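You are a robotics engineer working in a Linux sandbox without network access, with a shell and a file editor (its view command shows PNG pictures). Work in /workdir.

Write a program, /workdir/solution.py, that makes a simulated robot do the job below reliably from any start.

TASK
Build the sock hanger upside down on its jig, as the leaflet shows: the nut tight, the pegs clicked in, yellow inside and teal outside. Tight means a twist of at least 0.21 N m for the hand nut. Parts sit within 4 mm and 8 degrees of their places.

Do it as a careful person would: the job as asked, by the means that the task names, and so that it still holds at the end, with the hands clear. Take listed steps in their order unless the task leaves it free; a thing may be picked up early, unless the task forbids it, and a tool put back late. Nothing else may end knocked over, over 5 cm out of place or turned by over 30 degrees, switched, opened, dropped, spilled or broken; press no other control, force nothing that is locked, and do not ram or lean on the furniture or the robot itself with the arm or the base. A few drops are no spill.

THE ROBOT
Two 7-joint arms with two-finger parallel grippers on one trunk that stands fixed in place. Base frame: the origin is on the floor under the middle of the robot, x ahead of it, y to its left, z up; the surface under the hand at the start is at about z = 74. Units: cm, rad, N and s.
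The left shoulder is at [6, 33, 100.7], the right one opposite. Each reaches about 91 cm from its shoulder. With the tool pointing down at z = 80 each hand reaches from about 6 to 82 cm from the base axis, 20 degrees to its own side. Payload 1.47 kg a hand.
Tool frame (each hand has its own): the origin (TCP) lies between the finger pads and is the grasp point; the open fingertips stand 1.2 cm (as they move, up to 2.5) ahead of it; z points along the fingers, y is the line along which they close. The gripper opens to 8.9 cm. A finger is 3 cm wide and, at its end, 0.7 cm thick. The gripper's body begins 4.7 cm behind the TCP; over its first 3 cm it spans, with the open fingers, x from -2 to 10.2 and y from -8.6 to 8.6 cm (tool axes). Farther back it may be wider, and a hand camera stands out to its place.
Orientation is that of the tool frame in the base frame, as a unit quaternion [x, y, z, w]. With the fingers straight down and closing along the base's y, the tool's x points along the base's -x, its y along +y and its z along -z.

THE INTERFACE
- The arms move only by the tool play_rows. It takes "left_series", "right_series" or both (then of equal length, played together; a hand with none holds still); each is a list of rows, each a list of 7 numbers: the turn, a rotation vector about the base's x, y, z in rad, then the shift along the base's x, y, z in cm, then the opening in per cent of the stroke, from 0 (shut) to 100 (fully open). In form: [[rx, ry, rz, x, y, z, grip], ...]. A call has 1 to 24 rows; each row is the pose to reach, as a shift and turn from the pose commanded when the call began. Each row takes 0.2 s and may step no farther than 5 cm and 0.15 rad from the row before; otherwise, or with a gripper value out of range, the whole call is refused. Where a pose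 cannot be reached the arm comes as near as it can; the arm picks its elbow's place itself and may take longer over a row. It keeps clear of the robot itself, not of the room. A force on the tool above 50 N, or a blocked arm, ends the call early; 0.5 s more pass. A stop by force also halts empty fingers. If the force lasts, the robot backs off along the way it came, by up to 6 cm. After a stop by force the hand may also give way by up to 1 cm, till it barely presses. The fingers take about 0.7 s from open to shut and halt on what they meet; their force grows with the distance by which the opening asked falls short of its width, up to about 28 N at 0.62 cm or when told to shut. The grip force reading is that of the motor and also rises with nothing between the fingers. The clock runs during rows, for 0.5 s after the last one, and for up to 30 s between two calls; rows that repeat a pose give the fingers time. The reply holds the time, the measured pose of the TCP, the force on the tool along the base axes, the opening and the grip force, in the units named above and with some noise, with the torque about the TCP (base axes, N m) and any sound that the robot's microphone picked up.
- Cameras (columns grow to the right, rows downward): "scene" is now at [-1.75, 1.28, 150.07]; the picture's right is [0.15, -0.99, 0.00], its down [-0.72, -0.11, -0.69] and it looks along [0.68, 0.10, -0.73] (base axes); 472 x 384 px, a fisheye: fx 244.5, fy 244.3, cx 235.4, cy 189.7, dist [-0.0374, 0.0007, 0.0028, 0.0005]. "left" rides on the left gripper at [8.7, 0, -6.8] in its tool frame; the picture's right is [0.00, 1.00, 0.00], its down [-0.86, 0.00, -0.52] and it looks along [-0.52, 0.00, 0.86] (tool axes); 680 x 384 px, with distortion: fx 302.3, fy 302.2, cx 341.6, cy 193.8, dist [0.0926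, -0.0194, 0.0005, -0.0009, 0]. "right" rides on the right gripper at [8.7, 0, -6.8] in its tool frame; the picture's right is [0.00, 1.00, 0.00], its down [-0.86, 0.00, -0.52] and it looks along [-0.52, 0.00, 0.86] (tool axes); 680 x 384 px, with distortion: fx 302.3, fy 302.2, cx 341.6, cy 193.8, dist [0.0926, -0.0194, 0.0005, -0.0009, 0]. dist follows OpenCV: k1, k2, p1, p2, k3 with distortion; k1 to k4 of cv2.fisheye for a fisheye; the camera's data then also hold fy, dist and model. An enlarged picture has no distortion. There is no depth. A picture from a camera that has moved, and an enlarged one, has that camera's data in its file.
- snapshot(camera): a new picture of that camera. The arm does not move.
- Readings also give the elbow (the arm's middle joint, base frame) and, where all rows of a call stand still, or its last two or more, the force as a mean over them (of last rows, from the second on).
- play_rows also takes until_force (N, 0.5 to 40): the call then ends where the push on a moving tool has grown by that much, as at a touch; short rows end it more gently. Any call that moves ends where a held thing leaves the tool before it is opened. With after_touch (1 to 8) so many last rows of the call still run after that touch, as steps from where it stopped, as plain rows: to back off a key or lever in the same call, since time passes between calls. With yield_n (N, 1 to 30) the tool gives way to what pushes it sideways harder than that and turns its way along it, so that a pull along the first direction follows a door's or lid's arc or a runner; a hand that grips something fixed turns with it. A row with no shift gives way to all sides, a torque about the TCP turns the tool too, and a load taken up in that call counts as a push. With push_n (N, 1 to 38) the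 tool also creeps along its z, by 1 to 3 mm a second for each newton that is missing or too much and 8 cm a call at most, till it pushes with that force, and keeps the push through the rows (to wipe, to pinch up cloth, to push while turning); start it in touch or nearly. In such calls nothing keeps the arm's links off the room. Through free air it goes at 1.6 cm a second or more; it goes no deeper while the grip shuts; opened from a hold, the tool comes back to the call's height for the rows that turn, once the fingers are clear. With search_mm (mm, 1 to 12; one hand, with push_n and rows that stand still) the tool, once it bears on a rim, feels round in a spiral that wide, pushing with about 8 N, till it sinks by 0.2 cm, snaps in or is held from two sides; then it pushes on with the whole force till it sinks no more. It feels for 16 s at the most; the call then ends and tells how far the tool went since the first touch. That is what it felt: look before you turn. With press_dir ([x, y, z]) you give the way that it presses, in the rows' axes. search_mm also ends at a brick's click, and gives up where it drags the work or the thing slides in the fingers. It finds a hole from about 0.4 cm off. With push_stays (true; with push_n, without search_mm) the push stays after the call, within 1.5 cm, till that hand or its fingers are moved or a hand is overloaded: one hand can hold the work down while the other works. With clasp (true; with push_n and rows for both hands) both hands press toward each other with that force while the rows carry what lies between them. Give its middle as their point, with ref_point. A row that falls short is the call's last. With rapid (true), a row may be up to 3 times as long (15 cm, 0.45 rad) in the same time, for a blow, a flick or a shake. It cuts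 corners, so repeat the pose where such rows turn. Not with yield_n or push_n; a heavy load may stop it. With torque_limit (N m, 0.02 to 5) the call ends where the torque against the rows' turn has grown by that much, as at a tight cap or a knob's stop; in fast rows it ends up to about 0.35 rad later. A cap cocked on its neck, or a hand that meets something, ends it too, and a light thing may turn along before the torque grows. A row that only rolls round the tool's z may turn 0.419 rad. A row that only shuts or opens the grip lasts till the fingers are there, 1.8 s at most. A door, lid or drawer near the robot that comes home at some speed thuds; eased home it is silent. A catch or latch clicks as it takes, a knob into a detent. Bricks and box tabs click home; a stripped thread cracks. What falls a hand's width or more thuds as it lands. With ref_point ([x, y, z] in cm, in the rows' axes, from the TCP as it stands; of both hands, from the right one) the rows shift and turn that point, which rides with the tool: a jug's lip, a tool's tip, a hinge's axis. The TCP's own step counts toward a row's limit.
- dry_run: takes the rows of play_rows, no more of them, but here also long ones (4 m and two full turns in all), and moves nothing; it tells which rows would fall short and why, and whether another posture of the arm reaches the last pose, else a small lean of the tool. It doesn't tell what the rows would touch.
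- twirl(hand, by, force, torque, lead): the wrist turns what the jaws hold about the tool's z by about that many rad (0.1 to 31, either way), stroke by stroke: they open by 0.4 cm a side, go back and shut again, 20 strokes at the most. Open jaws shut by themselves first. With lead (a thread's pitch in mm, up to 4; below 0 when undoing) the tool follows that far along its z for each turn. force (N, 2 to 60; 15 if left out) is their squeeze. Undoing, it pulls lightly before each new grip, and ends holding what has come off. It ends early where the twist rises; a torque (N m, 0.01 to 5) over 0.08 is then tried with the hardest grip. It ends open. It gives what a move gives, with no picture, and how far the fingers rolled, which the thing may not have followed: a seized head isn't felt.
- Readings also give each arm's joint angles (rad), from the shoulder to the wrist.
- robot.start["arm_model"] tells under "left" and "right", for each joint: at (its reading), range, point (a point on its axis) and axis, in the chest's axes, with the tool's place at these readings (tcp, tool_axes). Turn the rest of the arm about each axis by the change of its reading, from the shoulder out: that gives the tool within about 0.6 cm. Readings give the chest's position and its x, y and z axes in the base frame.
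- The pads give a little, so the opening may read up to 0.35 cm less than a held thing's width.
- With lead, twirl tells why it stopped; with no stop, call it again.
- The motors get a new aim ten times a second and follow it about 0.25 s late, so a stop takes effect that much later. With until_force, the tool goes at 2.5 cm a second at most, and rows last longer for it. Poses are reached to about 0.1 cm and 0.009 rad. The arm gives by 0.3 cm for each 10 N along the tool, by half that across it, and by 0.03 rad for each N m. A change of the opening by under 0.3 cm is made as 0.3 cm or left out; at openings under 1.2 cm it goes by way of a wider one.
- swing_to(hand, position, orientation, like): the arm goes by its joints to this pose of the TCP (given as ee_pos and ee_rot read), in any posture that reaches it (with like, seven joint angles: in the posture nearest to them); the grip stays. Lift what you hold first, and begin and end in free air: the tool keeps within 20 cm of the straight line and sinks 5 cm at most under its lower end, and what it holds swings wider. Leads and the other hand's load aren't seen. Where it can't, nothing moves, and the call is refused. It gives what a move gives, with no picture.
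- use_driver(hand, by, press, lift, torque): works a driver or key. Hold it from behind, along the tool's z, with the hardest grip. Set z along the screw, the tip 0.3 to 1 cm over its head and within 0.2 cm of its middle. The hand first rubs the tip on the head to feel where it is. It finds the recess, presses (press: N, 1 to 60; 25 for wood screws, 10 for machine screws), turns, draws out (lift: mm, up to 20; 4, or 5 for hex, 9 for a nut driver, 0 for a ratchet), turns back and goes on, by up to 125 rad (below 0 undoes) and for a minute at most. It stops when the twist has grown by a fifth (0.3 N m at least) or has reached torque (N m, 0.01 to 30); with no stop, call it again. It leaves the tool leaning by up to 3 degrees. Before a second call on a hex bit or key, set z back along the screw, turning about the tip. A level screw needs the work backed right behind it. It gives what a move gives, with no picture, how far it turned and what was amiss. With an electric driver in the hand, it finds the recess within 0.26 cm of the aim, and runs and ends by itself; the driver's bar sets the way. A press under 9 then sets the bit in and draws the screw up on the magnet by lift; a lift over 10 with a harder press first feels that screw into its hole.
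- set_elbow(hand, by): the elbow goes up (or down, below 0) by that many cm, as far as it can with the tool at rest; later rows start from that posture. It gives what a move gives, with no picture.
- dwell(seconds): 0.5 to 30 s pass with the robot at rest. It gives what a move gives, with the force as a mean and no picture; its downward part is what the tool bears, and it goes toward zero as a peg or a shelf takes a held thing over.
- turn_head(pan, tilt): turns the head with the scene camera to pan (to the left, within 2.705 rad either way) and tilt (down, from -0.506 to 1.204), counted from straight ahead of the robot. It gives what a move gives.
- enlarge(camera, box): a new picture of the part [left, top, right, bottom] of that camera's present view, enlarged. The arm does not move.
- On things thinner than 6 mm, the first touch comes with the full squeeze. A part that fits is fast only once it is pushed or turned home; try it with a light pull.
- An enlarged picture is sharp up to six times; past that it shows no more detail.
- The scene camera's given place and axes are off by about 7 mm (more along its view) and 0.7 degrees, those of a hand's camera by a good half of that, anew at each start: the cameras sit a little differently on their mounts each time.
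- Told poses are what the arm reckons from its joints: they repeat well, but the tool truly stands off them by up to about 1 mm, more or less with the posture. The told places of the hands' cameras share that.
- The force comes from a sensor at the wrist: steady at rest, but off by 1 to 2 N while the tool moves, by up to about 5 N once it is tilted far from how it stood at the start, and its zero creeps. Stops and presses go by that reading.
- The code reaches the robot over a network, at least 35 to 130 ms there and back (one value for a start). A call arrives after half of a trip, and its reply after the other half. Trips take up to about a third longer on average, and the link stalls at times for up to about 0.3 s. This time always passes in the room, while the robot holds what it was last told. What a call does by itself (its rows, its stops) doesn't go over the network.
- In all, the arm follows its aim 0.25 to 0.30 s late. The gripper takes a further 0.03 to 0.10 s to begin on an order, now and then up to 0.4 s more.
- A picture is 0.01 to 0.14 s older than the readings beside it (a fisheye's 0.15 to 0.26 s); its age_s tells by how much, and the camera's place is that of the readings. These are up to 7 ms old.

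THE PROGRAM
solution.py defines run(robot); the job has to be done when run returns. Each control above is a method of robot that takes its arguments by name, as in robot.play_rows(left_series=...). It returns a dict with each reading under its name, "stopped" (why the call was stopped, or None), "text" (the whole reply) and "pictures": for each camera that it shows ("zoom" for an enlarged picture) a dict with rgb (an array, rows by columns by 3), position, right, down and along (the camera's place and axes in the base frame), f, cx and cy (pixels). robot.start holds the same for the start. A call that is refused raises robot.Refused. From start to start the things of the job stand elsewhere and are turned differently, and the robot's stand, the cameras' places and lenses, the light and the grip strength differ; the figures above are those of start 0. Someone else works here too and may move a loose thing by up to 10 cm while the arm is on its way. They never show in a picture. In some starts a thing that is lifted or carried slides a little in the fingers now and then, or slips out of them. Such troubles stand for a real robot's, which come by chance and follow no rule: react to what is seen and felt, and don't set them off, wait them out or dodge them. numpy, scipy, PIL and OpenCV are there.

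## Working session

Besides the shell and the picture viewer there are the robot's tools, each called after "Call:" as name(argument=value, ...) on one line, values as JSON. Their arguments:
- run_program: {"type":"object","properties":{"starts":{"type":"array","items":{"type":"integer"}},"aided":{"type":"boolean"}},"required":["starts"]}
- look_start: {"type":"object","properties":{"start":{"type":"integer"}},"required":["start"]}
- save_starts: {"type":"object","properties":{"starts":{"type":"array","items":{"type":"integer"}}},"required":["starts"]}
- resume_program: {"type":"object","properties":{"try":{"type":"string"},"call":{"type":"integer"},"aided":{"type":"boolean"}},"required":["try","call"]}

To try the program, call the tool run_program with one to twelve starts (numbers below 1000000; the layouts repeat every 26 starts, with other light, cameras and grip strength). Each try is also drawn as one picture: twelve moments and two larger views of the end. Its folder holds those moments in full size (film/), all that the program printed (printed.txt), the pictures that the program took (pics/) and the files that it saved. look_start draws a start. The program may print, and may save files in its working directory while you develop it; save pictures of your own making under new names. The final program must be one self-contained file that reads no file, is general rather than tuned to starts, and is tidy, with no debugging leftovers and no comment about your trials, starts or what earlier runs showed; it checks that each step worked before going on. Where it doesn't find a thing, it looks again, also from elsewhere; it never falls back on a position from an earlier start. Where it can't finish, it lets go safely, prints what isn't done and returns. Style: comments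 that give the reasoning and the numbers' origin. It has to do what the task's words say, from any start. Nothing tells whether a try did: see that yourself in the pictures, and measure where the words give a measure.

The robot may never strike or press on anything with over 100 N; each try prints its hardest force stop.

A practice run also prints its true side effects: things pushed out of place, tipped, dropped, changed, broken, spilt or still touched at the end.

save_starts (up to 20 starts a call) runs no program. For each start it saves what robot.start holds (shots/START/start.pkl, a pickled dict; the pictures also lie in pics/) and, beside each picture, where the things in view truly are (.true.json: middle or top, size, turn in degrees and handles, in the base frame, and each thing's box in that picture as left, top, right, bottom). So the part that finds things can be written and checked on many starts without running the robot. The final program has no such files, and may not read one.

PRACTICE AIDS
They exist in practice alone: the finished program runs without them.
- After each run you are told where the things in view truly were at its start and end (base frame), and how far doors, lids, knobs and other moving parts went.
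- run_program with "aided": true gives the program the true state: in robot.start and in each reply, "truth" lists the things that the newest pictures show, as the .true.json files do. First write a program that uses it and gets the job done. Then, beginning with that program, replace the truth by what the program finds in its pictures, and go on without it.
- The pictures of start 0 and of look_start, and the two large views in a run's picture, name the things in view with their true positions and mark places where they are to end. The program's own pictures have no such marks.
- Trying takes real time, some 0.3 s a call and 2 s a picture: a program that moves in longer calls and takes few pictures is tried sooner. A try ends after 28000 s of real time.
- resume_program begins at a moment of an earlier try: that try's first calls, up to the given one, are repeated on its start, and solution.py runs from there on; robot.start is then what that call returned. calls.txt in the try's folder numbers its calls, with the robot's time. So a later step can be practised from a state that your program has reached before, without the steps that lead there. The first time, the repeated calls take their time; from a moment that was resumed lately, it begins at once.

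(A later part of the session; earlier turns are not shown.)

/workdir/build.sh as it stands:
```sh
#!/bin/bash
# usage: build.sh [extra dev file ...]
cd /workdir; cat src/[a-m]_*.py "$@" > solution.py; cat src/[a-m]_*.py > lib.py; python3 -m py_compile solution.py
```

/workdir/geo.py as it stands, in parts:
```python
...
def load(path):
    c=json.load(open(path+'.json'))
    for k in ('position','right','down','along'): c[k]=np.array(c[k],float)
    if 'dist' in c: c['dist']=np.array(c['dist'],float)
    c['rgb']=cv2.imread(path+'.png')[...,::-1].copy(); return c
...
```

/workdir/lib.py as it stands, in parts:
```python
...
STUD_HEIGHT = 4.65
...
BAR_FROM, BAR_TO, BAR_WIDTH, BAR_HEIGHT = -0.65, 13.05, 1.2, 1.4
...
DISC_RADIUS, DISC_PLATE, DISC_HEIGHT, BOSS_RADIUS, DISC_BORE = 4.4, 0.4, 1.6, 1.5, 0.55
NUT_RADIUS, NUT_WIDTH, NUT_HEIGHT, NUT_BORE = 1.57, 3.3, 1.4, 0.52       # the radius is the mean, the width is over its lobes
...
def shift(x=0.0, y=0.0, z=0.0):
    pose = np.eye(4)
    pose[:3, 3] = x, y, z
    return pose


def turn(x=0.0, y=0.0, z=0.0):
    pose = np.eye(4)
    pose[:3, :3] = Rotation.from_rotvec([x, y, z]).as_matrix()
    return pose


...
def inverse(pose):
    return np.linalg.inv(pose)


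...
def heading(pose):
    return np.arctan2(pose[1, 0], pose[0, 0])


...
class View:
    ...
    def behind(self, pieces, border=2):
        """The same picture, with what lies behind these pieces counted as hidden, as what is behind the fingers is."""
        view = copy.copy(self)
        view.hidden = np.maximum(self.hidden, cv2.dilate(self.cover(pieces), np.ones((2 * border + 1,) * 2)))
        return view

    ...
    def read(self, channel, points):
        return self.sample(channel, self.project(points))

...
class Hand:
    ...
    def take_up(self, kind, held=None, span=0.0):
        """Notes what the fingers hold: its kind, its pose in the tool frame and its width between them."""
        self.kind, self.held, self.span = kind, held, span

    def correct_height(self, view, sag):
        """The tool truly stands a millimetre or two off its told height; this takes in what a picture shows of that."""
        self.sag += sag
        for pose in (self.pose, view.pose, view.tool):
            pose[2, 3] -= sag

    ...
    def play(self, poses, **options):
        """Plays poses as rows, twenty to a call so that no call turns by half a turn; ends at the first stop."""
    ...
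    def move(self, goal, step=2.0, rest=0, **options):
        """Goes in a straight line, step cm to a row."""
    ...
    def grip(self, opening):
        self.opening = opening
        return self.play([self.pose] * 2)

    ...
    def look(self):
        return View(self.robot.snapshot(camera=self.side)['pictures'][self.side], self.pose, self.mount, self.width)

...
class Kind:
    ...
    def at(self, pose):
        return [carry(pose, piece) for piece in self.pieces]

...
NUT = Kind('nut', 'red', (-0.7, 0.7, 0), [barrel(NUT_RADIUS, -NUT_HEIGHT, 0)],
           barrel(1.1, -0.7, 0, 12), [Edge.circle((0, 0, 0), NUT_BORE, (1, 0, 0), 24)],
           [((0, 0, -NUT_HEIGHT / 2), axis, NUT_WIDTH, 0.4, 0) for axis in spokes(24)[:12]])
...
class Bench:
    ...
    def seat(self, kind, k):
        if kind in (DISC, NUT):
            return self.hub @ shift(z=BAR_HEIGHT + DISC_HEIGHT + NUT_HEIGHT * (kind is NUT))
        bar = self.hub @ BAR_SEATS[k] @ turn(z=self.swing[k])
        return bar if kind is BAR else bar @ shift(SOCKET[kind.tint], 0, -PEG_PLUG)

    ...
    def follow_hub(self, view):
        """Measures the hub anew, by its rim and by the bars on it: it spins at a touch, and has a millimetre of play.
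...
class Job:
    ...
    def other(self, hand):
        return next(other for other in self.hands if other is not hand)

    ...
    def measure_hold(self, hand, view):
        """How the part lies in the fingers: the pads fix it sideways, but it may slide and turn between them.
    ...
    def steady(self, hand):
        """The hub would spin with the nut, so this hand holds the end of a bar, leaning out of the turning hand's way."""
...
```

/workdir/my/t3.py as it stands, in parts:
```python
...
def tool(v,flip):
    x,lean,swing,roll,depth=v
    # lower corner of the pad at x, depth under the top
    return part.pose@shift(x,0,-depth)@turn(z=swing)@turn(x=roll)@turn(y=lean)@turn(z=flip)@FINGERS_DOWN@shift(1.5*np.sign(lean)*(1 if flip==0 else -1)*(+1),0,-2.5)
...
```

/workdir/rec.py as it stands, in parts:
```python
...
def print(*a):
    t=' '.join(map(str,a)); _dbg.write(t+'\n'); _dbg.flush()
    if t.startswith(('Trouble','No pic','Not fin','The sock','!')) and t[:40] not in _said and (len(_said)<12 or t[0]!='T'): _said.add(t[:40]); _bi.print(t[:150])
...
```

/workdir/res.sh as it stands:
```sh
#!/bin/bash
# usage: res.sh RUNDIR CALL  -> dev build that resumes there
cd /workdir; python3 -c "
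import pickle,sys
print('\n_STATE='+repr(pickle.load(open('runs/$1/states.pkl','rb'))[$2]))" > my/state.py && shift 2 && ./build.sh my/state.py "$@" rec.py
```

```bash
cd /workdir; head -70 runs/042_start212/dbg.txt | cut -c1-200
```

```text
@ 127 nut cpu 1
pick nut right [ 33.44 -35.81  74.7 ] -0.0 lean 0.00 open 5.0 cost 0.0 seat 0 t 215.0
 hold [ 0.07  0.   -0.04] [-0.001  0.023  0.   ] [1. 1.] True 3.2
 hold2 0.02 [1. 1.]
 aim [-0.03 -0.03 -0.03] [ 0.003 -0.005  0.002] hub [45.94 -1.11] 29.8 sag 0.06
 hold [ 0.04  0.   -0.03] [-0.002  0.019 -0.   ] [1. 1.] True 3.2
 hold2 0.00 [1. 1.]
  h 0.40 [-0.1  -0.35  0.22] ([45.9, -1.1, 87.5], -85.0, 0) ([46.0, -1.1, 83.9], 47.0, 0)
  h 0.31 [-0.07 -0.29  0.24] ([46.0, -1.0, 87.4], -85.0, 0) ([46.0, -1.1, 83.9], 47.0, 0)
  h 0.31 [-0.08 -0.5   0.06] ([45.9, -1.2, 87.4], -85.0, 0) ([46.0, -1.1, 83.9], 47.0, 0)
  h 0.14 [-0.19 -0.45  0.28] ([45.9, -1.0, 87.2], -85.0, 0) ([46.0, -1.1, 83.9], 47.0, 0)
  h 0.15 [ 0.02 -0.23  0.33] ([45.9, -1.0, 87.2], -85.0, 0) ([46.0, -1.1, 83.9], 47.0, 0)
  h 0.06 [-0.13 -0.37  0.09] ([45.9, -1.0, 87.1], -85.0, 0) ([46.0, -1.1, 83.9], 47.0, 0)
  h -0.07 [ 0.06 -0.33  0.1 ] ([46.0, -1.1, 87.0], -85.0, 0) ([46.0, -1.1, 83.9], 47.0, 0)
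  h -0.05 [ 0.06 -0.25  0.15] ([45.9, -1.0, 87.0], -85.0, 1) ([46.0, -1.1, 83.9], 47.0, 0)
  h -0.11 [ 0.2  -0.12  0.09] ([46.0, -1.1, 86.9], -85.0, 0) ([46.0, -1.1, 83.9], 47.0, 0)
  h -0.29 [-1.31 -0.77 -0.09] ([45.0, -0.3, 87.4], -78.0, 12) ([45.3, -0.5, 85.6], 47.0, 15)
  h -0.29 [-1.75 -2.34  0.57] ([45.1, -0.2, 87.4], -78.0, 12) ([45.3, -0.4, 85.6], 47.0, 15)
  h -0.29 [-2.28 -3.3   2.46] ([45.1, -0.2, 87.4], -78.0, 12) ([45.4, -0.4, 85.6], 47.0, 15)
c 0 off 0.00 h 0.00 [-2.3 -3.1  3.9] ([45.1, -0.2, 87.4], -79.0, 12) -> ([45.9, -1.0, 86.6], -79.0, 0) ([45.9, -1.1, 83.9], 45.0, 0)
Trouble: the robot refused a move: row 1 steps farther than a row can; nothing moved
 hold [-0.02 -0.02  0.04] [ 0.002 -0.041 -0.   ] [0.85 0.58] True 3.32
 hold2 0.00 [0.82 0.58]
 aim [-0.03  0.02  0.06] [ 0.004 -0.003  0.003] hub [45.96 -1.11] 29.8 sag 0.04
 hold [-0.    0.    0.01] [ 0.001 -0.036 -0.   ] [0.85 0.46] True 3.32
 hold2 0.01 [0.8  0.46]
 aim [-0.05 -0.03  0.01] [ 0.002 -0.001  0.001] hub [45.96 -1.11] 29.8 sag 0.04
 hold [-0.04  0.    0.04] [ 0.003 -0.038 -0.   ] [0.82 0.67] True 3.32
 hold2 -0.00 [0.79 0.62]
 aim [-0.03 -0.03  0.08] [-0.001 -0.    -0.004] hub [45.96 -1.11] 29.8 sag 0.04
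 inspect True [] 28.7 [-0.1 -0.3  0.1  0.4 -0.5  0.1]
@ 192 nut cpu 3
pick nut right [41.17  8.27 82.38] -0.0 lean 0.00 open 5.0 cost 0.0 seat 0 t 329.9
 hold [-0.01 -0.   -0.06] [ 0.002  0.017 -0.   ] [0.97 1.  ] True 3.16
 hold2 -0.06 [1. 1.]
 aim [-0.08  0.06  0.03] [-0.    -0.003 -0.011] hub [45.82 -1.08] 28.3 sag 0.06
Trouble: the hanger could not be held
 hold [ 0.05 -0.   -0.04] [ 0.001  0.015 -0.   ] [1. 1.] True 3.16
 hold2 0.00 [1. 1.]
 aim [-0.02  0.01 -0.07] [-0.001 -0.001 -0.004] hub [45.82 -1.08] 28.3 sag 0.06
 hold [ 0.04 -0.   -0.04] [ 0.001  0.01  -0.   ] [1. 1.] True 3.16
 hold2 0.00 [1. 1.]
 aim [-0.   -0.02 -0.06] [ 0.005 -0.002 -0.003] hub [45.82 -1.08] 28.3 sag 0.06
 hold [ 0.05 -0.   -0.04] [ 0.     0.013 -0.   ] [1. 1.] True 3.16
 hold2 0.01 [1. 1.]
 aim [ 0.1   0.01 -0.  ] [-0.001 -0.003 -0.006] hub [45.82 -1.08] 28.3 sag 0.06
 inspect True [] 28.7 [-0.1 -0.3  0.1  0.4 -0.5  0.1]
@ 243 nut cpu 6
pick nut left [40.49  8.86 82.38] 0.0 lean 0.00 open 5.0 cost 0.0 seat 0 t 428.9
 hold [-0.01  0.    0.  ] [0.001 0.042 0.   ] [0.97 1.  ] True 3.2
 hold2 -0.00 [0.97 1.  ]
 aim [0.01 0.01 0.02] [-0.     0.002  0.004] hub [45.99 -1.05] 28.8 sag 0.01
Trouble: the hanger could not be held
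 hold [-0.03 -0.   -0.  ] [0.002 0.018 0.   ] [1. 1.] True 3.2
 hold2 -0.03 [1. 1.]
 aim [-0.04  0.02 -0.04] [-0.002  0.002 -0.005] hub [45.99 -1.05] 28.8 sag 0.01
 hold [ 0.02  0.   -0.01] [ 0.    0.03 -0.  ] [1. 1.] True 3.2
 hold2 0.00 [1. 1.]
 aim [-0.06  0.01  0.04] [-0.007 -0.001  0.002] hub [45.99 -1.05] 28.8 sag 0.01
 hold [ 0.    0.01 -0.03] [0.    0.008 0.   ] [0.97 1.  ] True 3.2
 hold2 -0.02 [0.97 1.  ]
 aim [0.01 0.02 0.06] [ 0.002  0.009 -0.004] hub [45.99 -1.05] 28.8 sag 0.01
 inspect True [] 27.4 [-0.1 -0.3  0.1  0.4 -0.5  0.1]
@ 293 nut cpu 9
pick nut right [52.45  9.07 82.38] 0.0 lean 0.00 open 5.0 cost 0.0 seat 0 t 525.5
Trouble: the nut was not taken: the fingers met something on their way
 inspect True [] 27.4 [-0.1 -0.3  0.1  0.4 -0.5  0.1]
@ 301 nut cpu 10
pick nut right [52.46  9.09 82.38] 0.0 lean 0.00 open 5.0 cost 0.0 seat 0 t 535.2
Trouble: the nut was not taken: the fingers met something on their way
```

```bash
cd /workdir; cat > my/xn2.py <<'E'

def _sd(self,hand,goal,target):
  try:
    rng=np.random.default_rng(1); other=self.other(hand); back,turning=self.steady(other); other.grip(2.9); bench=self.bench
    def T(name): return next(((t['centre'],t['yaw'],t.get('tilt')) for t in hand.reply.get('truth',[]) if name in t['name']),None)
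    free=STUD_HEIGHT-BAR_HEIGHT-DISC_HEIGHT; held0=hand.held; yaw=heading(target.pose)
    for c in range(24):
        if c%2==0:
            view=hand.look(); self.measure_hold(hand,view); view=view.behind(NUT.at(view.tool@hand.held)); hand.correct_height(view,bench.follow_hub(view))
        goal=shift(*bench.seat(NUT,0)[:3,3])@turn(z=yaw)@inverse(hand.held)
        a=rng.uniform(0,6.3); off=np.array([np.cos(a),np.sin(a)])*0.011*c; h=rng.uniform(0.05,0.3)
        hand.move(shift(*off,free+h)@goal,step=0.6,rest=2)
        n0=T('nut'); f0=hand.force
        hand.grip(NUT_WIDTH+0.5)
        print('c',c,'off %.2f h %.2f'%(np.hypot(*off),h),f0,n0,'->',T('nut'),T('disc'),T('hub'))
        n=T('nut')
        if n[0][2]<85.5 or n[2]>25 or T('disc')[0][2]>84.1: print('! lost',c); break
        hand.opening=NUT_WIDTH+1.2
        p=shift(*bench.seat(NUT,0)[:3,3])@shift(z=1.2)@turn(z=yaw)@inverse(held0)
        hand.move(p,step=0.3); hand.grip(0); other.grip(0); hand.take_up(NUT,held0,NUT_WIDTH); p=hand.pose
        hand.play([p@shift(z=-0.012*j)@turn(z=-0.14*j) for j in range(1,11)]); q=hand.pose
        hand.move(shift(z=0.7)@q,step=0.2,rest=3)
        if hand.force[2]<-1.3: print('! still caught',hand.force,T('nut'),T('disc')); break
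        hand.move(shift(z=2.4)@q); other.grip(2.9); hand.move(shift(z=2.4)@p,rest=1)
    print('! cycles',c)
  except Exception as e: print('!',repr(e))
  raise SystemExit
Job.set_down=_sd
E
./res.sh 041_start212 126 my/xn2.py
```

```text
(no output)
```

Call:
resume_program(try="041_start212", call=126, aided=true)

```text
start 212: the program ran to its end; ended at 521 s after 195 calls; force stops 0; side effects: none; picture: runs/043_start212/film.png
truly, at the start (base frame, cm): hanger arm middle [36.1, 19.5, 74.7], turned 1.0 degrees; hanger arm middle [34.7, 39.6, 74.7], turned -132.0 degrees; hanger arm middle [58.0, 33.0, 74.7], turned 92.0 degrees; hanger arm middle [46.4, 28.6, 74.7], turned -99.0 degrees; hanger arm middle [50.8, 27.6, 74.7], turned 91.0 degrees; hanger arm middle [61.6, 16.1, 74.7], turned 130.0 degrees; locking disc middle [64.3, -24.9, 74.8], turned 17.0 degrees; hand nut middle [33.5, -35.8, 74.7], turned -116.0 degrees; yellow swivel peg middle [33.9, -15.3, 78.3], turned -99.0 degrees; yellow swivel peg middle [33.2, -19.7, 78.3], turned -99.0 degrees; yellow swivel peg middle [32.4, -24.2, 78.3], turned -99.0 degrees; yellow swivel peg middle [38.0, -16.0, 78.3], turned -99.0 degrees; yellow swivel peg middle [37.3, -20.4, 78.3], turned -99.0 degrees; yellow swivel peg middle [36.6, -24.9, 78.3], turned -99.0 degrees; teal swivel peg middle [42.2, -16.7, 78.3], turned -99.0 degrees; teal swivel peg middle [41.4, -21.1, 78.3], turned -99.0 degrees
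truly, at the end (base frame, cm): hanger arm middle [54.5, 1.9, 82.4], turned 20.0 degrees; hanger arm middle [52.7, -6.9, 82.4], turned -41.0 degrees; hanger arm middle [37.8, -3.9, 82.4], turned -160.0 degrees; hanger arm middle [44.4, -9.7, 82.4], turned -101.0 degrees; hanger arm middle [46.5, 23.9, 74.7], turned 70.0 degrees; hanger arm middle [48.3, 7.5, 82.4], turned 75.0 degrees; locking disc middle [46.0, -1.0, 83.9], turned 102.0 degrees; hand nut middle [38.3, 9.2, 82.5], turned -105.0 degrees; yellow swivel peg middle [33.9, -15.3, 78.3], turned -99.0 degrees; yellow swivel peg middle [33.2, -19.7, 78.3], turned -99.0 degrees; yellow swivel peg middle [32.4, -24.2, 78.3], turned -99.0 degrees; yellow swivel peg middle [38.0, -16.0, 78.3], turned -99.0 degrees; yellow swivel peg middle [37.3, -20.4, 78.3], turned -99.0 degrees; yellow swivel peg middle [36.6, -24.9, 78.3], turned -99.0 degrees; teal swivel peg middle [42.2, -16.7, 78.3], turned -99.0 degrees; teal swivel peg middle [41.4, -21.1, 78.3], turned -99.0 degrees
! lost 17
! cycles 17
```

```bash
cd /workdir; grep -E '^c|^!' runs/043_start212/dbg.txt | cut -c1-220
```

```text
c 0 off 0.00 h 0.29 [-0.1  -0.31  0.09] ([46.0, -1.1, 87.3], -85.0, 1) -> ([46.0, -1.1, 86.6], -83.0, 0) ([46.0, -1.1, 83.9], 47.0, 0) None
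c 1 off 0.01 h 0.29 [ 0.21 -0.39  0.17] ([46.2, -1.3, 87.2], -156.0, 0) -> ([45.9, -0.9, 86.6], -148.0, 0) ([45.9, -0.9, 83.9], 48.0, 0) None
c 2 off 0.02 h 0.16 [ 0.   -0.37  0.03] ([46.1, -1.0, 87.2], 134.0, 0) -> ([46.1, -1.0, 86.6], 135.0, 0) ([46.1, -1.0, 83.9], 49.0, 0) None
c 3 off 0.03 h 0.15 [-0.02 -0.22  0.22] ([46.1, -1.0, 87.2], 57.0, 1) -> ([46.0, -1.0, 86.6], 60.0, 0) ([46.0, -1.0, 83.9], 48.0, 0) None
c 4 off 0.04 h 0.06 [ 0.06 -0.22  0.14] ([46.0, -1.1, 87.1], -11.0, 0) -> ([46.0, -1.0, 86.6], -7.0, 0) ([46.0, -1.1, 83.9], 50.0, 0) None
c 5 off 0.06 h 0.18 [ 0.15 -0.33  0.12] ([46.1, -1.1, 87.1], -83.0, 0) -> ([46.1, -1.0, 86.6], -84.0, 0) ([46.1, -1.0, 83.9], 51.0, 0) None
c 6 off 0.07 h 0.25 [ 0.22 -0.3   0.07] ([45.9, -0.9, 87.2], -161.0, 0) -> ([46.0, -1.0, 86.6], -158.0, 0) ([46.0, -1.0, 83.9], 51.0, 0) None
c 7 off 0.08 h 0.16 [ 0.31 -0.55  0.18] ([46.0, -1.0, 87.2], 126.0, 1) -> ([46.0, -1.0, 86.6], 127.0, 0) ([46.0, -1.0, 83.9], 52.0, 0) None
c 8 off 0.09 h 0.15 [ 0.06 -0.2   0.11] ([46.1, -0.9, 87.2], 56.0, 0) -> ([46.0, -0.9, 86.6], 58.0, 0) ([46.0, -0.9, 83.9], 51.0, 0) None
c 9 off 0.10 h 0.12 [ 0.29 -0.51  0.01] ([46.1, -0.9, 87.1], -19.0, 0) -> ([46.0, -0.9, 86.6], -18.0, 0) ([46.0, -1.0, 83.9], 52.0, 0) None
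c 10 off 0.11 h 0.12 [ 0.18 -0.36 -0.26] ([46.0, -1.1, 87.1], -95.0, 1) -> ([46.0, -0.9, 86.6], -95.0, 0) ([45.9, -0.9, 83.9], 43.0, 0) None
c 11 off 0.12 h 0.30 [ 0.26 -0.33 -0.2 ] ([45.9, -1.0, 87.6], -117.0, 1) -> ([46.1, -1.0, 86.6], -116.0, 0) ([46.0, -0.9, 83.9], 90.0, 0) None
c 12 off 0.13 h 0.23 [ 0.12 -0.16 -0.05] ([46.1, -1.0, 87.4], 172.0, 2) -> ([46.1, -1.0, 86.6], 169.0, 0) ([46.1, -1.0, 83.9], 92.0, 0) None
c 13 off 0.14 h 0.12 [ 0.25 -0.49  0.12] ([45.9, -1.1, 87.0], 99.0, 1) -> ([46.0, -1.1, 86.6], 99.0, 0) ([46.0, -1.0, 83.9], 94.0, 0) None
c 14 off 0.15 h 0.29 [ 0.32 -0.49  0.02] ([46.1, -0.9, 87.3], 28.0, 0) -> ([46.1, -1.0, 86.6], 27.0, 0) ([46.1, -0.9, 83.9], 96.0, 0) None
c 15 off 0.17 h 0.08 [ 0.13 -0.29  0.16] ([45.9, -1.1, 87.0], -44.0, 0) -> ([46.0, -1.0, 86.6], -46.0, 0) ([45.9, -1.0, 83.9], 97.0, 0) None
c 16 off 0.18 h 0.24 [ 0.09 -0.47  0.2 ] ([45.9, -1.1, 87.3], -117.0, 0) -> ([46.1, -1.0, 86.6], -118.0, 0) ([46.1, -1.0, 83.9], 99.0, 0) None
c 17 off 0.19 h 0.28 [ 0.02 -0.45 -0.04] ([45.9, -1.2, 87.3], 171.0, 0) -> ([38.3, 9.3, 82.7], -106.0, 168) ([46.0, -1.0, 83.9], 102.0, 0) None
! lost 17
! cycles 17
```

```bash
cd /workdir; python3 - <<'E'
import pickle,numpy as np
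L=pickle.load(open('runs/043_start212/log.pkl','rb'))
prev=None
for i,(n,k,r) in enumerate(L):
    if n!='play_rows': continue
    T=r.get('truth',[])
    arms=[(t['centre'],t['yaw'],t['tilt']) for t in T if 'arm' in t['name'] and (abs(t['centre'][2]-82.4)>0.25 or t['tilt']>3)]
    nd=[(t['name'][:6],t['centre'],t['yaw'],t['tilt']) for t in T if 'nut' in t['name'] or 'disc' in t['name'] or 'hub' in t['name']]
    if arms and i<len(L)-3 and str(arms)!=prev or i>len(L)-6 or 118<i<128: print(i,'L' if 'left_series' in k else 'R',r['t'],r['right_ee_pos'],r['right_grip_width'],r['right_contact_force'],r.get('heard'),nd,arms)
    prev=str(arms)
E
```

```text
119 R 402.1 [45.87, -0.87, 91.12] 3.32 [0.3, -0.6, 0.0] None [('lockin', [46.0, -0.9, 83.9], 53.0, 0), ('hand n', [46.1, -1.1, 89.0], -95.0, 1)] []
121 R 404.2 [45.75, -0.9, 89.27] 3.32 [0.2, -0.3, -0.1] None [('lockin', [46.0, -0.9, 83.9], 53.0, 0), ('hand n', [46.0, -1.1, 87.1], -95.0, 1)] []
122 R 405.4 [45.75, -0.9, 89.27] 3.8 [0.4, -0.5, 0.1] thud [('lockin', [45.9, -0.9, 83.9], 43.0, 0), ('hand n', [46.0, -0.9, 86.6], -95.0, 0)] [([46.5, 23.9, 74.7], 70.0, 180)]
123 R 406.4 [45.88, -0.9, 88.72] 4.52 [0.0, 0.1, -0.2] None [('lockin', [45.9, -0.9, 83.9], 43.0, 0), ('hand n', [46.0, -0.9, 86.6], -95.0, 0)] [([46.5, 23.9, 74.7], 70.0, 180)]
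124 R 407.8 [45.86, -0.91, 88.72] 3.32 [0.3, -0.5, 0.2] None [('lockin', [45.9, -0.9, 83.9], 43.0, 0), ('hand n', [46.0, -1.0, 86.6], -95.0, 0)] [([46.5, 23.9, 74.7], 70.0, 180)]
125 L 408.9 [45.86, -0.91, 88.72] 3.32 [0.1, -0.5, 0.0] None [('lockin', [45.9, -0.9, 83.9], 43.0, 0), ('hand n', [46.0, -1.0, 86.6], -95.0, 0)] [([46.5, 23.9, 74.7], 70.0, 180)]
126 R 411.5 [45.97, -0.96, 88.83] 3.16 [0.5, -3.1, 0.0] None [('lockin', [46.0, -0.9, 84.0], 98.0, 1), ('hand n', [46.1, -0.8, 86.7], -37.0, 1)] [([46.5, 23.9, 74.7], 70.0, 180)]
127 R 413.5 [45.91, -0.84, 89.5] 3.16 [0.2, -0.5, 0.0] None [('lockin', [46.0, -0.9, 83.9], 98.0, 0), ('hand n', [46.1, -0.7, 87.3], -37.0, 1)] [([46.5, 23.9, 74.7], 70.0, 180)]
191 R 513.5 [46.02, -1.19, 91.23] 3.16 [0.0, -0.3, 0.1] None [('lockin', [46.1, -1.0, 83.9], 109.0, 0), ('hand n', [46.1, -1.0, 89.1], -108.0, 0)] [([46.5, 23.9, 74.7], 70.0, 180)]
192 L 514.9 [45.98, -1.05, 91.23] 3.16 [-0.1, -0.3, 0.0] None [('lockin', [46.1, -0.9, 83.9], 101.0, 0), ('hand n', [46.1, -0.9, 89.0], -108.0, 0)] [([46.5, 23.9, 74.7], 70.0, 180)]
193 R 518.0 [46.1, -0.91, 91.15] 3.16 [-0.1, -0.5, -0.1] None [('lockin', [46.1, -0.9, 83.9], 101.0, 0), ('hand n', [46.2, -1.0, 89.0], 171.0, 0)] [([46.5, 23.9, 74.7], 70.0, 180)]
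194 R 519.6 [45.77, -1.16, 89.47] 3.16 [0.0, -0.4, 0.0] None [('lockin', [46.1, -0.9, 83.9], 101.0, 0), ('hand n', [45.9, -1.2, 87.3], 171.0, 0)] [([46.5, 23.9, 74.7], 70.0, 180)]
195 R 520.8 [45.78, -1.16, 89.48] 3.8 [0.0, -0.2, 0.1] None [('lockin', [46.0, -1.0, 83.9], 102.0, 0), ('hand n', [38.3, 9.3, 82.7], -106.0, 168)] [([46.5, 23.9, 74.7], 70.0, 180)]
```

```bash
cd /workdir; cat > my/nd2.py <<'E'
import sys,pickle,glob,re,numpy as np
out=[]
for run in sorted(sum((glob.glob('runs/'+p+'*') for p in sys.argv[1:]),[])):
    try: L=pickle.load(open(run+'/log.pkl','rb'))
    except Exception: continue
    def truth(i,step,key,n=400):
        while 0<=i<len(L) and n:
            T=[t for t in L[i][2].get('truth',[]) if key in t['name']]
            if T: return T[0],i
            i+=step; n-=1
        return None,None
    for i,(n,k,r) in enumerate(L):
        if n!='play_rows' or k.get('until_force')!=3: continue
        s='left' if 'left_series' in k else 'right'
        if not 3.0<r[s+'_grip_width']<3.6 or not 87.5<r[s+'_ee_pos'][2]<90: continue
        (n0,_),(h0,j),(d0,_),(d1,_),(n1,_)=truth(i-1,-1,'nut'),truth(i-1,-1,'hub'),truth(i-1,-1,'disc'),truth(i,1,'disc'),truth(i,1,'nut')
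        if not (n0 and h0 and d0): continue
        out.append(((n0['yaw']-h0['yaw']+180)%360-180,run[5:],i-j,n0['yaw'],h0['yaw'],n0['tilt'],np.subtract(n0['centre'],d0['centre'])[:2].round(1).tolist(),'z',r[s+'_ee_pos'][2],d1['centre'][2],d1['tilt'],n1['centre'][2],'GLITCH' if d1['tilt']>2 else ''))
    del L
for o in sorted(out): print(*o)
E
python3 my/nd2.py 023 025 027 033 034 041 2>&1 | cut -c1-150
```

```text
-156.0 027_start123 33 116.0 -88.0 0 [-0.1, -0.2] z 88.72 83.9 0 86.6 
-153.0 034_start201 3 116.0 -91.0 0 [-0.1, 0.1] z 88.76 83.9 0 86.6 
-112.0 033_start141 3 159.0 -89.0 0 [0.0, -0.1] z 88.75 83.9 0 86.6 
-103.0 027_start117 37 166.0 -91.0 0 [0.0, 0.0] z 88.79 83.9 0 86.6 
-86.0 023_start18 1 -176.0 -90.0 1 [0.0, 0.1] z 88.79 83.9 0 86.6 
-77.0 027_start122 3 -167.0 -90.0 0 [0.0, 0.0] z 88.68 83.9 0 86.6 
-58.0 023_start12 197 -148.0 -90.0 1 [-0.1, -0.1] z 88.75 83.9 0 86.6 
-47.0 041_start204 3 -137.0 -90.0 0 [0.0, 0.0] z 88.7 83.9 0 86.6 
6.0 033_start130 19 -84.0 -90.0 0 [0.0, 0.0] z 88.69 83.9 0 86.6 
73.0 034_start210 1 -16.0 -89.0 0 [-0.1, 0.1] z 89.05 86.2 9 87.9 GLITCH
76.0 041_start210 1 -14.0 -90.0 0 [-0.1, -0.1] z 88.74 83.9 0 86.6 
108.0 033_start152 12 18.0 -90.0 180 [-0.1, -0.2] z 88.71 83.9 0 86.6 
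110.0 033_start147 213 21.0 -89.0 180 [-0.1, 0.0] z 88.61 83.9 0 86.6 
177.0 041_start215 17 87.0 -90.0 0 [-0.2, -0.1] z 88.79 83.9 0 86.6 
```

```bash
cd /workdir; cat > my/xn3.py <<'E'

MODE=%r; CYCLES=%d; SEED=%d
def _sd(self,hand,goal,target):
  try:
    rng=np.random.default_rng(SEED); other=self.other(hand); back,turning=self.steady(other); other.grip(2.9); bench=self.bench
    def T(name): return next(((t['centre'],t['yaw'],t.get('tilt')) for t in hand.reply.get('truth',[]) if name in t['name']),None)
    def bad(): return [(t['centre'],t['tilt']) for t in hand.reply.get('truth',[]) if 'arm' in t['name'] and (abs(t['centre'][2]-82.4)>0.25 or t['tilt']>3)]
    free=STUD_HEIGHT-BAR_HEIGHT-DISC_HEIGHT; held0=hand.held; yaw=heading(target.pose); rel0=T('nut')[1]-T('disc')[1]; out=''
    for c in range(CYCLES):
        n,d=T('nut'),T('disc'); dy=np.radians((rel0-(n[1]-d[1])+180)%%360-180)
        mid=np.array(d[0])+[*rng.uniform(-.04,.04,2),0]; mid[2]=87.03
        goal=shift(*mid)@turn(z=dy)@shift(*-np.array(n[0]))@hand.pose
        mode=MODE[c%%len(MODE)]; spin=1.3 if mode=='t' else 0
        at=lambda h:shift(*mid)@shift(z=h)@turn(z=spin*(h+0.15))@shift(*-mid)@goal
        hand.move(at(0.35),step=0.7,rest=1); n0=T('nut')
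        hand.play([at(h) for h in np.arange(0.25,-0.9,-0.1)],until_force=3)
        g=T('disc')[2]>2 or T('disc')[0][2]>84.15 or bad()
        print('c',c,mode,n0,'->',T('nut'),T('disc'),hand.force,bad()); out+=mode.upper() if g else mode
        hand.grip(NUT_WIDTH+1.2)
        if bad() or T('disc')[2]>2 or T('nut')[0][2]>86.8: break
        d=T('disc'); p=shift(*d[0][:2],86.6)@turn(z=yaw-1.26)@inverse(held0)
        hand.move(p,step=0.3); hand.grip(0); other.grip(0); p=hand.pose; m=10+4*(mode=='t')
        hand.play([p@shift(z=-0.012*j)@turn(z=-0.14*j) for j in range(1,m+1)]); q=hand.pose
        hand.move(shift(z=0.7)@q,step=0.2,rest=3)
        if hand.force[2]<-1.3: print('! still caught',hand.force,T('nut'),T('disc')); break
        hand.move(shift(z=1.2)@q); other.grip(2.9)
    print('! cycles',out)
  except Exception as e: print('!',repr(e))
  raise SystemExit
Job.set_down=_sd
E
python3 -c "print(open('my/xn3.py').read()%('h',14,1))" > my/xn1.py; ./res.sh 041_start212 126 my/xn1.py
```

```text
(no output)
```

Call:
resume_program(try="041_start212", call=126, aided=true)

```text
start 212: the program ran to its end; ended at 474 s after 154 calls; force stops 0; side effects: sd nut is still touched; picture: runs/044_start212/film.png
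truly, at the start (base frame, cm): hanger arm middle [36.1, 19.5, 74.7], turned 1.0 degrees; hanger arm middle [34.7, 39.6, 74.7], turned -132.0 degrees; hanger arm middle [58.0, 33.0, 74.7], turned 92.0 degrees; hanger arm middle [46.4, 28.6, 74.7], turned -99.0 degrees; hanger arm middle [50.8, 27.6, 74.7], turned 91.0 degrees; hanger arm middle [61.6, 16.1, 74.7], turned 130.0 degrees; locking disc middle [64.3, -24.9, 74.8], turned 17.0 degrees; hand nut middle [33.5, -35.8, 74.7], turned -116.0 degrees; yellow swivel peg middle [33.9, -15.3, 78.3], turned -99.0 degrees; yellow swivel peg middle [33.2, -19.7, 78.3], turned -99.0 degrees; yellow swivel peg middle [32.4, -24.2, 78.3], turned -99.0 degrees; yellow swivel peg middle [38.0, -16.0, 78.3], turned -99.0 degrees; yellow swivel peg middle [37.3, -20.4, 78.3], turned -99.0 degrees; yellow swivel peg middle [36.6, -24.9, 78.3], turned -99.0 degrees; teal swivel peg middle [42.2, -16.7, 78.3], turned -99.0 degrees; teal swivel peg middle [41.4, -21.1, 78.3], turned -99.0 degrees
truly, at the end (base frame, cm): hanger arm middle [54.0, -5.0, 82.4], turned -26.0 degrees; hanger arm middle [46.4, -9.9, 82.4], turned -88.0 degrees; hanger arm middle [38.4, 3.3, 82.4], turned 151.0 degrees; hanger arm middle [38.6, -5.7, 82.4], turned -147.0 degrees; hanger arm middle [46.0, 7.8, 82.4], turned 90.0 degrees; hanger arm middle [53.6, 3.7, 82.4], turned 33.0 degrees; locking disc middle [46.1, -1.0, 83.9], turned 51.0 degrees; hand nut middle [46.1, -1.1, 87.9], turned -77.0 degrees; yellow swivel peg middle [33.9, -15.3, 78.3], turned -99.0 degrees; yellow swivel peg middle [33.2, -19.7, 78.3], turned -99.0 degrees; yellow swivel peg middle [32.4, -24.2, 78.3], turned -99.0 degrees; yellow swivel peg middle [38.0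, -16.0, 78.3], turned -99.0 degrees; yellow swivel peg middle [37.3, -20.4, 78.3], turned -99.0 degrees; yellow swivel peg middle [36.6, -24.9, 78.3], turned -99.0 degrees; teal swivel peg middle [42.2, -16.7, 78.3], turned -99.0 degrees; teal swivel peg middle [41.4, -21.1, 78.3], turned -99.0 degrees
! cycles hhhhhhhhhhhhhh
```

```bash
cd /workdir; grep -E '^c|^!' runs/044_start212/dbg.txt | cut -c1-220
```

```text
c 0 h ([46.0, -1.1, 87.5], -85.0, 1) -> ([46.0, -1.1, 86.6], -85.0, 0) ([46.0, -1.1, 83.9], 46.0, 0) [ 0.  -0.2  0.5] []
c 1 h ([46.0, -1.0, 87.3], -86.0, 0) -> ([46.0, -0.9, 86.6], -86.0, 0) ([46.1, -0.9, 83.9], 47.0, 0) [0.5 0.  0.6] []
c 2 h ([45.9, -1.0, 87.4], -85.0, 0) -> ([46.0, -0.9, 86.6], -85.0, 0) ([46.0, -0.9, 83.9], 47.0, 0) [ 0.2 -0.4  0.8] []
c 3 h ([46.0, -0.9, 87.4], -82.0, 0) -> ([46.1, -0.9, 86.6], -82.0, 0) ([46.1, -0.9, 83.9], 46.0, 0) [-0.1 -0.4  0.2] []
c 4 h ([46.1, -1.0, 87.3], -85.0, 1) -> ([46.1, -1.0, 86.6], -86.0, 0) ([46.1, -1.0, 83.9], 47.0, 0) [-0.1 -0.3  0.5] []
c 5 h ([46.0, -1.0, 87.4], -85.0, 0) -> ([46.0, -0.9, 86.6], -85.0, 0) ([46.0, -0.9, 83.9], 47.0, 0) [ 0.3 -0.3  0.3] []
c 6 h ([46.0, -0.8, 87.4], -84.0, 1) -> ([46.1, -0.9, 86.6], -84.0, 0) ([46.1, -0.9, 83.9], 48.0, 0) [-0.1 -0.4  0.5] []
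c 7 h ([46.1, -0.9, 87.4], -83.0, 1) -> ([46.1, -0.9, 86.6], -83.0, 0) ([46.1, -0.9, 83.9], 49.0, 0) [ 0.2 -0.4  0.5] []
c 8 h ([46.1, -1.0, 87.4], -82.0, 1) -> ([46.1, -0.9, 86.6], -82.0, 0) ([46.1, -0.9, 84.0], 50.0, 1) [ 0.  -0.6  0.2] []
c 9 h ([46.1, -1.0, 87.5], -83.0, 0) -> ([46.1, -1.0, 86.6], -82.0, 0) ([46.1, -1.0, 83.9], 50.0, 0) [ 0.2 -0.6  0.2] []
c 10 h ([46.0, -0.9, 87.4], -83.0, 0) -> ([45.9, -0.9, 86.6], -83.0, 0) ([45.9, -0.9, 83.9], 49.0, 0) [ 0.5 -0.3  0.6] []
c 11 h ([46.2, -0.9, 87.4], -79.0, 0) -> ([46.1, -0.9, 86.6], -79.0, 0) ([46.1, -0.9, 83.9], 51.0, 0) [-0.4 -1.1  0.2] []
c 12 h ([46.1, -1.0, 87.5], -80.0, 1) -> ([46.1, -1.0, 86.6], -80.0, 0) ([46.2, -1.0, 83.9], 52.0, 0) [ 0.2 -0.3  0.6] []
c 13 h ([46.1, -1.0, 87.4], -79.0, 0) -> ([46.1, -1.0, 86.6], -79.0, 0) ([46.1, -1.1, 84.0], 51.0, 1) [ 0.2 -0.3  0.5] []
! cycles hhhhhhhhhhhhhh
```

```bash
cd /workdir; cat src/f_spot.py | sed -n 1,140p; grep -n "Trouble: stopped" -B3 -A45 runs/041_start218/dbg.txt | cut -c1-170 | tail -75
```

```text
# ---------------------------------------------------------------- finding the loose parts in a picture
def ground(view, level, cell):
    """Points on a level, as far as the picture is sharp enough there."""
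    height = view.eye[2] - level
    ahead = view.pose[:3, 2] * height / max(-view.pose[2, 2], 0.7)
    return sheet([*(view.eye + ahead)[:2], level], min(1.5 * height, 42), cell)


def peaks(score, least, apart):
    """The places of a score's highest values, at least so many cells apart."""
    found = []
    tops = np.argwhere((score >= least) & (score == cv2.dilate(score, np.ones((5, 5)))))
    for cell in sorted(map(tuple, tops), key=lambda cell: -score[cell]):
        if all(np.hypot(cell[0] - other[0], cell[1] - other[1]) > apart for other in found):
            found.append(cell)
    return found


def likeness(view, kind, pose):
    """About 1 if the picture has the part's colour, or a bar's ends, rings and hole, where this pose puts them; -1 if it has not."""
    if kind is BAR:
        return bar_score(view, pose[None])[0] - 0.35
    points = carry(pose, kind.face)
    shown = view.shows(points)
    return 2 * view.read(view.tint(kind.tint), points[shown]).mean() - 1 if shown.mean() > 0.25 else 0.0


def looks_like(view, kind, pose):
    return likeness(view, kind, pose) > 0.2


def pixels_for(view, point, length):
    return max(1, round(length * view.focal[0] / np.linalg.norm(point - view.eye)))


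def plainly_missing(view, kind, pose):
    """Glare may bleach a face and a pose may be off, so the colour has to be lacking up to 0.8 cm round the whole shape."""
    if kind is BAR:
        return likeness(view, kind, pose) < -0.6
    shape, width = view.cover(kind.at(pose)), 2 * pixels_for(view, pose[:3, 3], 0.8) + 1
    colour = (view.tint(kind.tint) > 0.5) * cv2.dilate(shape, np.ones((width, width))) * (1 - view.hidden)
    return view.shows(carry(pose, kind.face)).mean() > 0.5 and colour.sum() < 0.08 * (shape * (1 - view.hidden)).sum()


def settle(view, kind, pose, span):
    """Fits a part that rests on something level; gives it, or None if it is not there."""
    middle = carry(pose, [kind.middle])[0]
    spin = 0 if kind in (DISC, NUT) else 0.2
    pose, shares = fit([view], kind.edges, pose, [span, span, 0, 0, 0, spin], (span, span / 2.5, 0.12), shift(*middle))
    return Part(kind, pose, np.linalg.norm(middle - view.eye)) if shares[0] > 0.4 and looks_like(view, kind, pose) else None


def spot_round(view, kind, level):
    """The disc or the nut: a spot of its colour and size, with none of that colour round it."""
    cell, radius = 0.3, kind.high[0]
    points = ground(view, level + (0.4 if kind is DISC else 0.9), cell)
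    tint, shown = view.plan(view.tint(kind.tint), points)
    shown = shown.astype(np.float32)
    share = ring_mean(shown, 0, radius / cell)
    score = ring_mean(tint * shown, 0, radius / cell) / np.maximum(share, 0.55) - 2 * ring_mean(tint * shown, radius / cell + 1, radius / cell + 5)
    parts = [settle(view, kind, kind.resting(points[cell], np.eye(4), level), 0.8) for cell in peaks(score, 0.5, 2 * radius / cell)[:2]]
    return [part for part in parts if part]


def whiteness(view):
    """Bright and not green: the bars stand out in it from the green table, and from the wood, which has little blue."""
    if 'white' not in view.channels:
        view.channels['white'] = view.logs[0] + view.logs[2] - view.logs[1]
    return view.channels['white']


def ridges(view, level):
    """White strips as long as a bar and darker on both sides all along: their middles and headings, best first."""
    cell = 0.3
    points = ground(view, level + BAR_HEIGHT / 2, cell)
    white, shown = view.plan(whiteness(view), points)
    size, length = white.shape[::-1], round(10.5 / cell)
    best, headings = np.zeros(white.shape, np.float32), np.zeros(white.shape)
    for angle in np.arange(36) * np.pi / 36:
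        # In the turned plan, a strip with this heading runs down the columns; closing along them fills its holes.
        spin = cv2.getRotationMatrix2D(((size[0] - 1) / 2,) * 2, -np.degrees(angle), 1.0)
        seen = cv2.blur(cv2.warpAffine(shown.astype(np.float32), spin, size), (1, 3)) > 0.99
        strip = cv2.blur(cv2.warpAffine(white, spin, size), (3, 3))
        filled = np.where(seen, cv2.morphologyEx(strip, cv2.MORPH_CLOSE, np.ones((9, 1))), np.nan)
        strip = np.where(seen, strip, np.nan)
        sides = [np.fmin(np.roll(strip, 5 * side, 1), np.roll(strip, 8 * side, 1)) for side in (-1, 1)]
        ridge = filled - np.fmax(*sides)
        known = np.isfinite(ridge)
        share = cv2.blur(known.astype(np.float32), (1, length))
        score = cv2.erode(np.where(known, ridge, 9).astype(np.float32), np.ones((length, 1))) * share * (share > 0.55)
        score = cv2.warpAffine(score, spin, size, flags=cv2.INTER_NEAREST | cv2.WARP_INVERSE_MAP)
        headings[score > best] = angle
        best = np.maximum(best, score)
    red, _, blue = view.logs
    neutral = abs(cv2.medianBlur(view.plan(red - blue, points)[0], 3)) < 0.4
    return [(points[cell], headings[cell]) for cell in peaks(best * cv2.dilate(neutral.astype(np.float32), np.ones((3, 3))), 0.1, 6)]


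def readings(view, channel, poses, points, rise=0.0):
    """A channel at the points of each pose, raised by so much; not a number where the picture does not show them."""
    points = carry(poses, points) + rise * UP
    return np.where(view.shows(points), view.read(channel, points), np.nan)


def end_score(view, poses):
    """For each pose of a bar, up to 0.25 for each end with something darker beyond it; what is hidden does not count."""
    white, half = whiteness(view), BAR_HEIGHT / 2
    face = np.fmax.reduce(readings(view, white, poses, grid([1.5, 3, 4.5, 7.5, 9, 10.5], [0], [-half]), half), -1)
    # Seen aslant, the bar's own end hides one of the two places beyond it, so the darker one counts.
    beyond = np.minimum(*[readings(view, white, poses, grid([BAR_FROM - 0.7, BAR_TO + 0.7], [0], [-half]), rise) for rise in (half, -half)])
    return np.nansum(np.tanh((face[:, None] - beyond) / 0.25) - 0.5, -1) / 2


def mark_score(view, poses):
    """For each pose of a bar, up to 0.5 for each ring and the hole that it turns to the camera, and -1 for one that is missing."""
    red, green, blue = view.logs

    def mark(channel, x, radius, z=0.0):
        beside = np.array([x - 1.1, x - 0.9] if x else [0.9, 1.1])[:, None] * X + z * UP
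        ring, plain = (readings(view, channel, poses, points).mean(-1) for points in (radius * spokes(8) + [x, 0, z], beside))
        return np.tanh((ring - plain) / 0.25)

    hole = mark(-green, 0, 0.2) - 1.5 * np.maximum(mark(green - red, 0, 0.4) - 0.3, 0)        # dark, and without the teal ring
    marks = np.array([mark(red - blue, SOCKET['yellow'], 0.4), mark(green - red, SOCKET['teal'], 0.4), hole, mark(-green, 0, 0.2, -BAR_HEIGHT)])
    facing = (unit(view.eye - poses[:, :3, 3]) * poses[:, :3, 2]).sum(-1)
    shown = [(facing > 0.35) | (poses[:, 2, 2] > 0.7)] * 3 + [facing < -0.35]
    return np.nansum(np.where(shown, np.minimum(marks - 0.5, 2 * marks - 1), 0), 0)


def strip_score(view, poses):
    """For each pose of a bar, 1 if its whole upper side is evenly white, more than what lies beside it, and -2 if none is."""
    white, spine = whiteness(view), line((BAR_FROM + 0.3, 0, -BAR_HEIGHT / 2), (BAR_TO - 0.3, 0, -BAR_HEIGHT / 2), 0.5)
    face, aside = readings(view, white, poses, spine, BAR_WIDTH / 2), np.cross(UP, poses[:, :3, 0])
    sides = [np.fmin(*[readings(view, white, shifts(side * far * aside) @ poses, spine) for far in (1.3, 2.4)]) for side in (-1, 1)]
    least = np.fmax(np.fmax(*sides), np.fmax.reduce(face, -1, keepdims=True) - 0.4)
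    return np.nansum(np.clip((face - least) / 0.04 - 2, -2, 1), -1) / len(spine)


def bar_score(view, poses):
    """For each pose, how plainly a bar is there: by its marks, or, as one that has rolled may show none, by its shape."""
200- after True [45.98  3.87] 29.8 sag 0.01 swing [ 0.2  1.1  1.2 -0.2 -0.7 -0.3]
201-@ 383 teal peg cpu 26
202-pick teal peg right [ 43.11 -20.    78.35] -114.7 lean 0.00 open 2.9 cost 0.0 seat 3 t 635.8
203:Trouble: stopped in row 5 (right hand): the held thing left the tool; the commanded pose is now the measured one
204- inspect True [] 29.9 [-0.1  1.   2.   0.1 -0.9 -0.5]
205-  stray 1 [41.98 -8.7  74.6 ] [ 0. -1. -0.] flat 0.89 free 0.90 [[0.89, 1.39]]
206-  stray 2 [41.91 -8.72 74.6 ] [-0. -1. -0.] flat 1.79 free 1.80 [[0.89, 1.4], [0.9, 1.24]]
207-  stray 3 [41.91 -8.7  74.6 ] [-0. -1. -0.] flat 2.69 free 2.70 [[0.89, 1.4], [0.9, 1.24], [0.91, 1.34]]
208-@ 399 teal peg cpu 29
209-pick teal peg right [ 46.98 -21.7   78.35] -114.6 lean 0.00 open 2.9 cost 0.0 seat 5 t 661.4
210- hold [-0.05 -0.    0.07] [ 0.    -0.021 -0.001] [1.] False 1.22
211- hold2 -0.05 [1.]
212- socket [-0.02 -0.    0.  ] [0.83 1.  ]
213- aim [-0.12  0.09 -0.  ] [-0.001 -0.006  0.009] hub [45.9   4.06] 30.3 sag -0.01
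214- down 0.63 [-0.3  0.1  0.7] None
215-  push 0.54 [-0.9 -0.7  7.4] [0.02 0.05]  
216-  push 0.44 [-2.  -2.1 10. ] [0.01 0.02]  
217-  push 0.43 [-2.4 -1.7 11.2] [0.02 0.02]  
218-  push 0.34 [-2.7 -2.2 16.2] [0.05 0.04]  
219-  push -0.10 [-0.5 -0.6 15.8] [0.02 0.03] snap 
220-  push -0.09 [1.9 1.7 6.6] [-0.    0.01]  
221-  push -0.10 [1.4 0.7 4.2] [-0.02 -0.05]  
222- after True [45.92  4.05] 29.9 sag -0.01 swing [-0.1  1.   2.   0.1 -1.2 -0.4]
223-@ 421 teal peg cpu 30
224-pick teal peg right [ 45.12 -25.73  78.35] -113.7 lean 0.00 open 2.9 cost 0.0 seat 4 t 692.7
225- hold [ 0.01 -0.    0.08] [ 0.001 -0.023 -0.001] [1.] True 1.22
226- hold2 -0.00 [1.]
227- socket [ 0.01 -0.01 -0.  ] [1. 1.]
228- aim [0.16 0.   0.05] [-0.005  0.004  0.009] hub [46.    4.02] 29.6 sag 0.01
229- down 0.53 [-0.6  0.3  0.8] None
230-  push 0.38 [-1.3 -2.1  7.4] [ 0.12 -0.02]  
231-  push 0.30 [-1.7 -1.5 10.5] [ 0.09 -0.03]  
232-  push 0.27 [ 0.3 -1.  11.1] [ 0.09 -0.01]  
233-  push -0.15 [ 1.5 -0.4 10.3] [ 0.12 -0.  ] snap 
234-  push -0.12 [2.  0.1 5. ] [-0.06 -0.04]  
235- after True [46.01  4.03] 29.3 sag 0.02 swing [ 0.1  1.3  2.2 -0.5 -0.3 -0.1]
236-@ 440 teal peg cpu 31
237-pick teal peg right [ 41.27 -23.98  78.35] -113.0 lean 0.00 open 2.9 cost 0.0 seat 2 t 718.8
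238- hold [-0.05 -0.    0.11] [ 0.001 -0.015 -0.001] [1.] True 1.22
239- hold2 -0.02 [1.]
240- socket [-0.09 -0.01  0.  ] [1. 1.]
241- aim [0.2  0.3  0.01] [ 0.003 -0.005 -0.025] hub [46.07  4.02] 29.3 sag 0.05
242- down 0.71 [-0.3 -0.1  0.1] None
243-  push 0.48 [-0.6 -1.8  6.8] [0.05 0.04]  
244-  push 0.39 [-1.  -2.6 10.7] [0.06 0.04]  
245-  push 0.26 [-1.  -2.8 15.3] [0.03 0.04]  
246-  push -0.16 [-1.3 -1.3 14.8] [0.03 0.05] snap 
247-  push -0.15 [0.9 1.  5.2] [-0.05 -0.1 ]  
248- after True [46.1  4. ] 29.7 sag 0.09 swing [ 0.1  1.3  0.6 -0.5 -0.3 -0.1]
```

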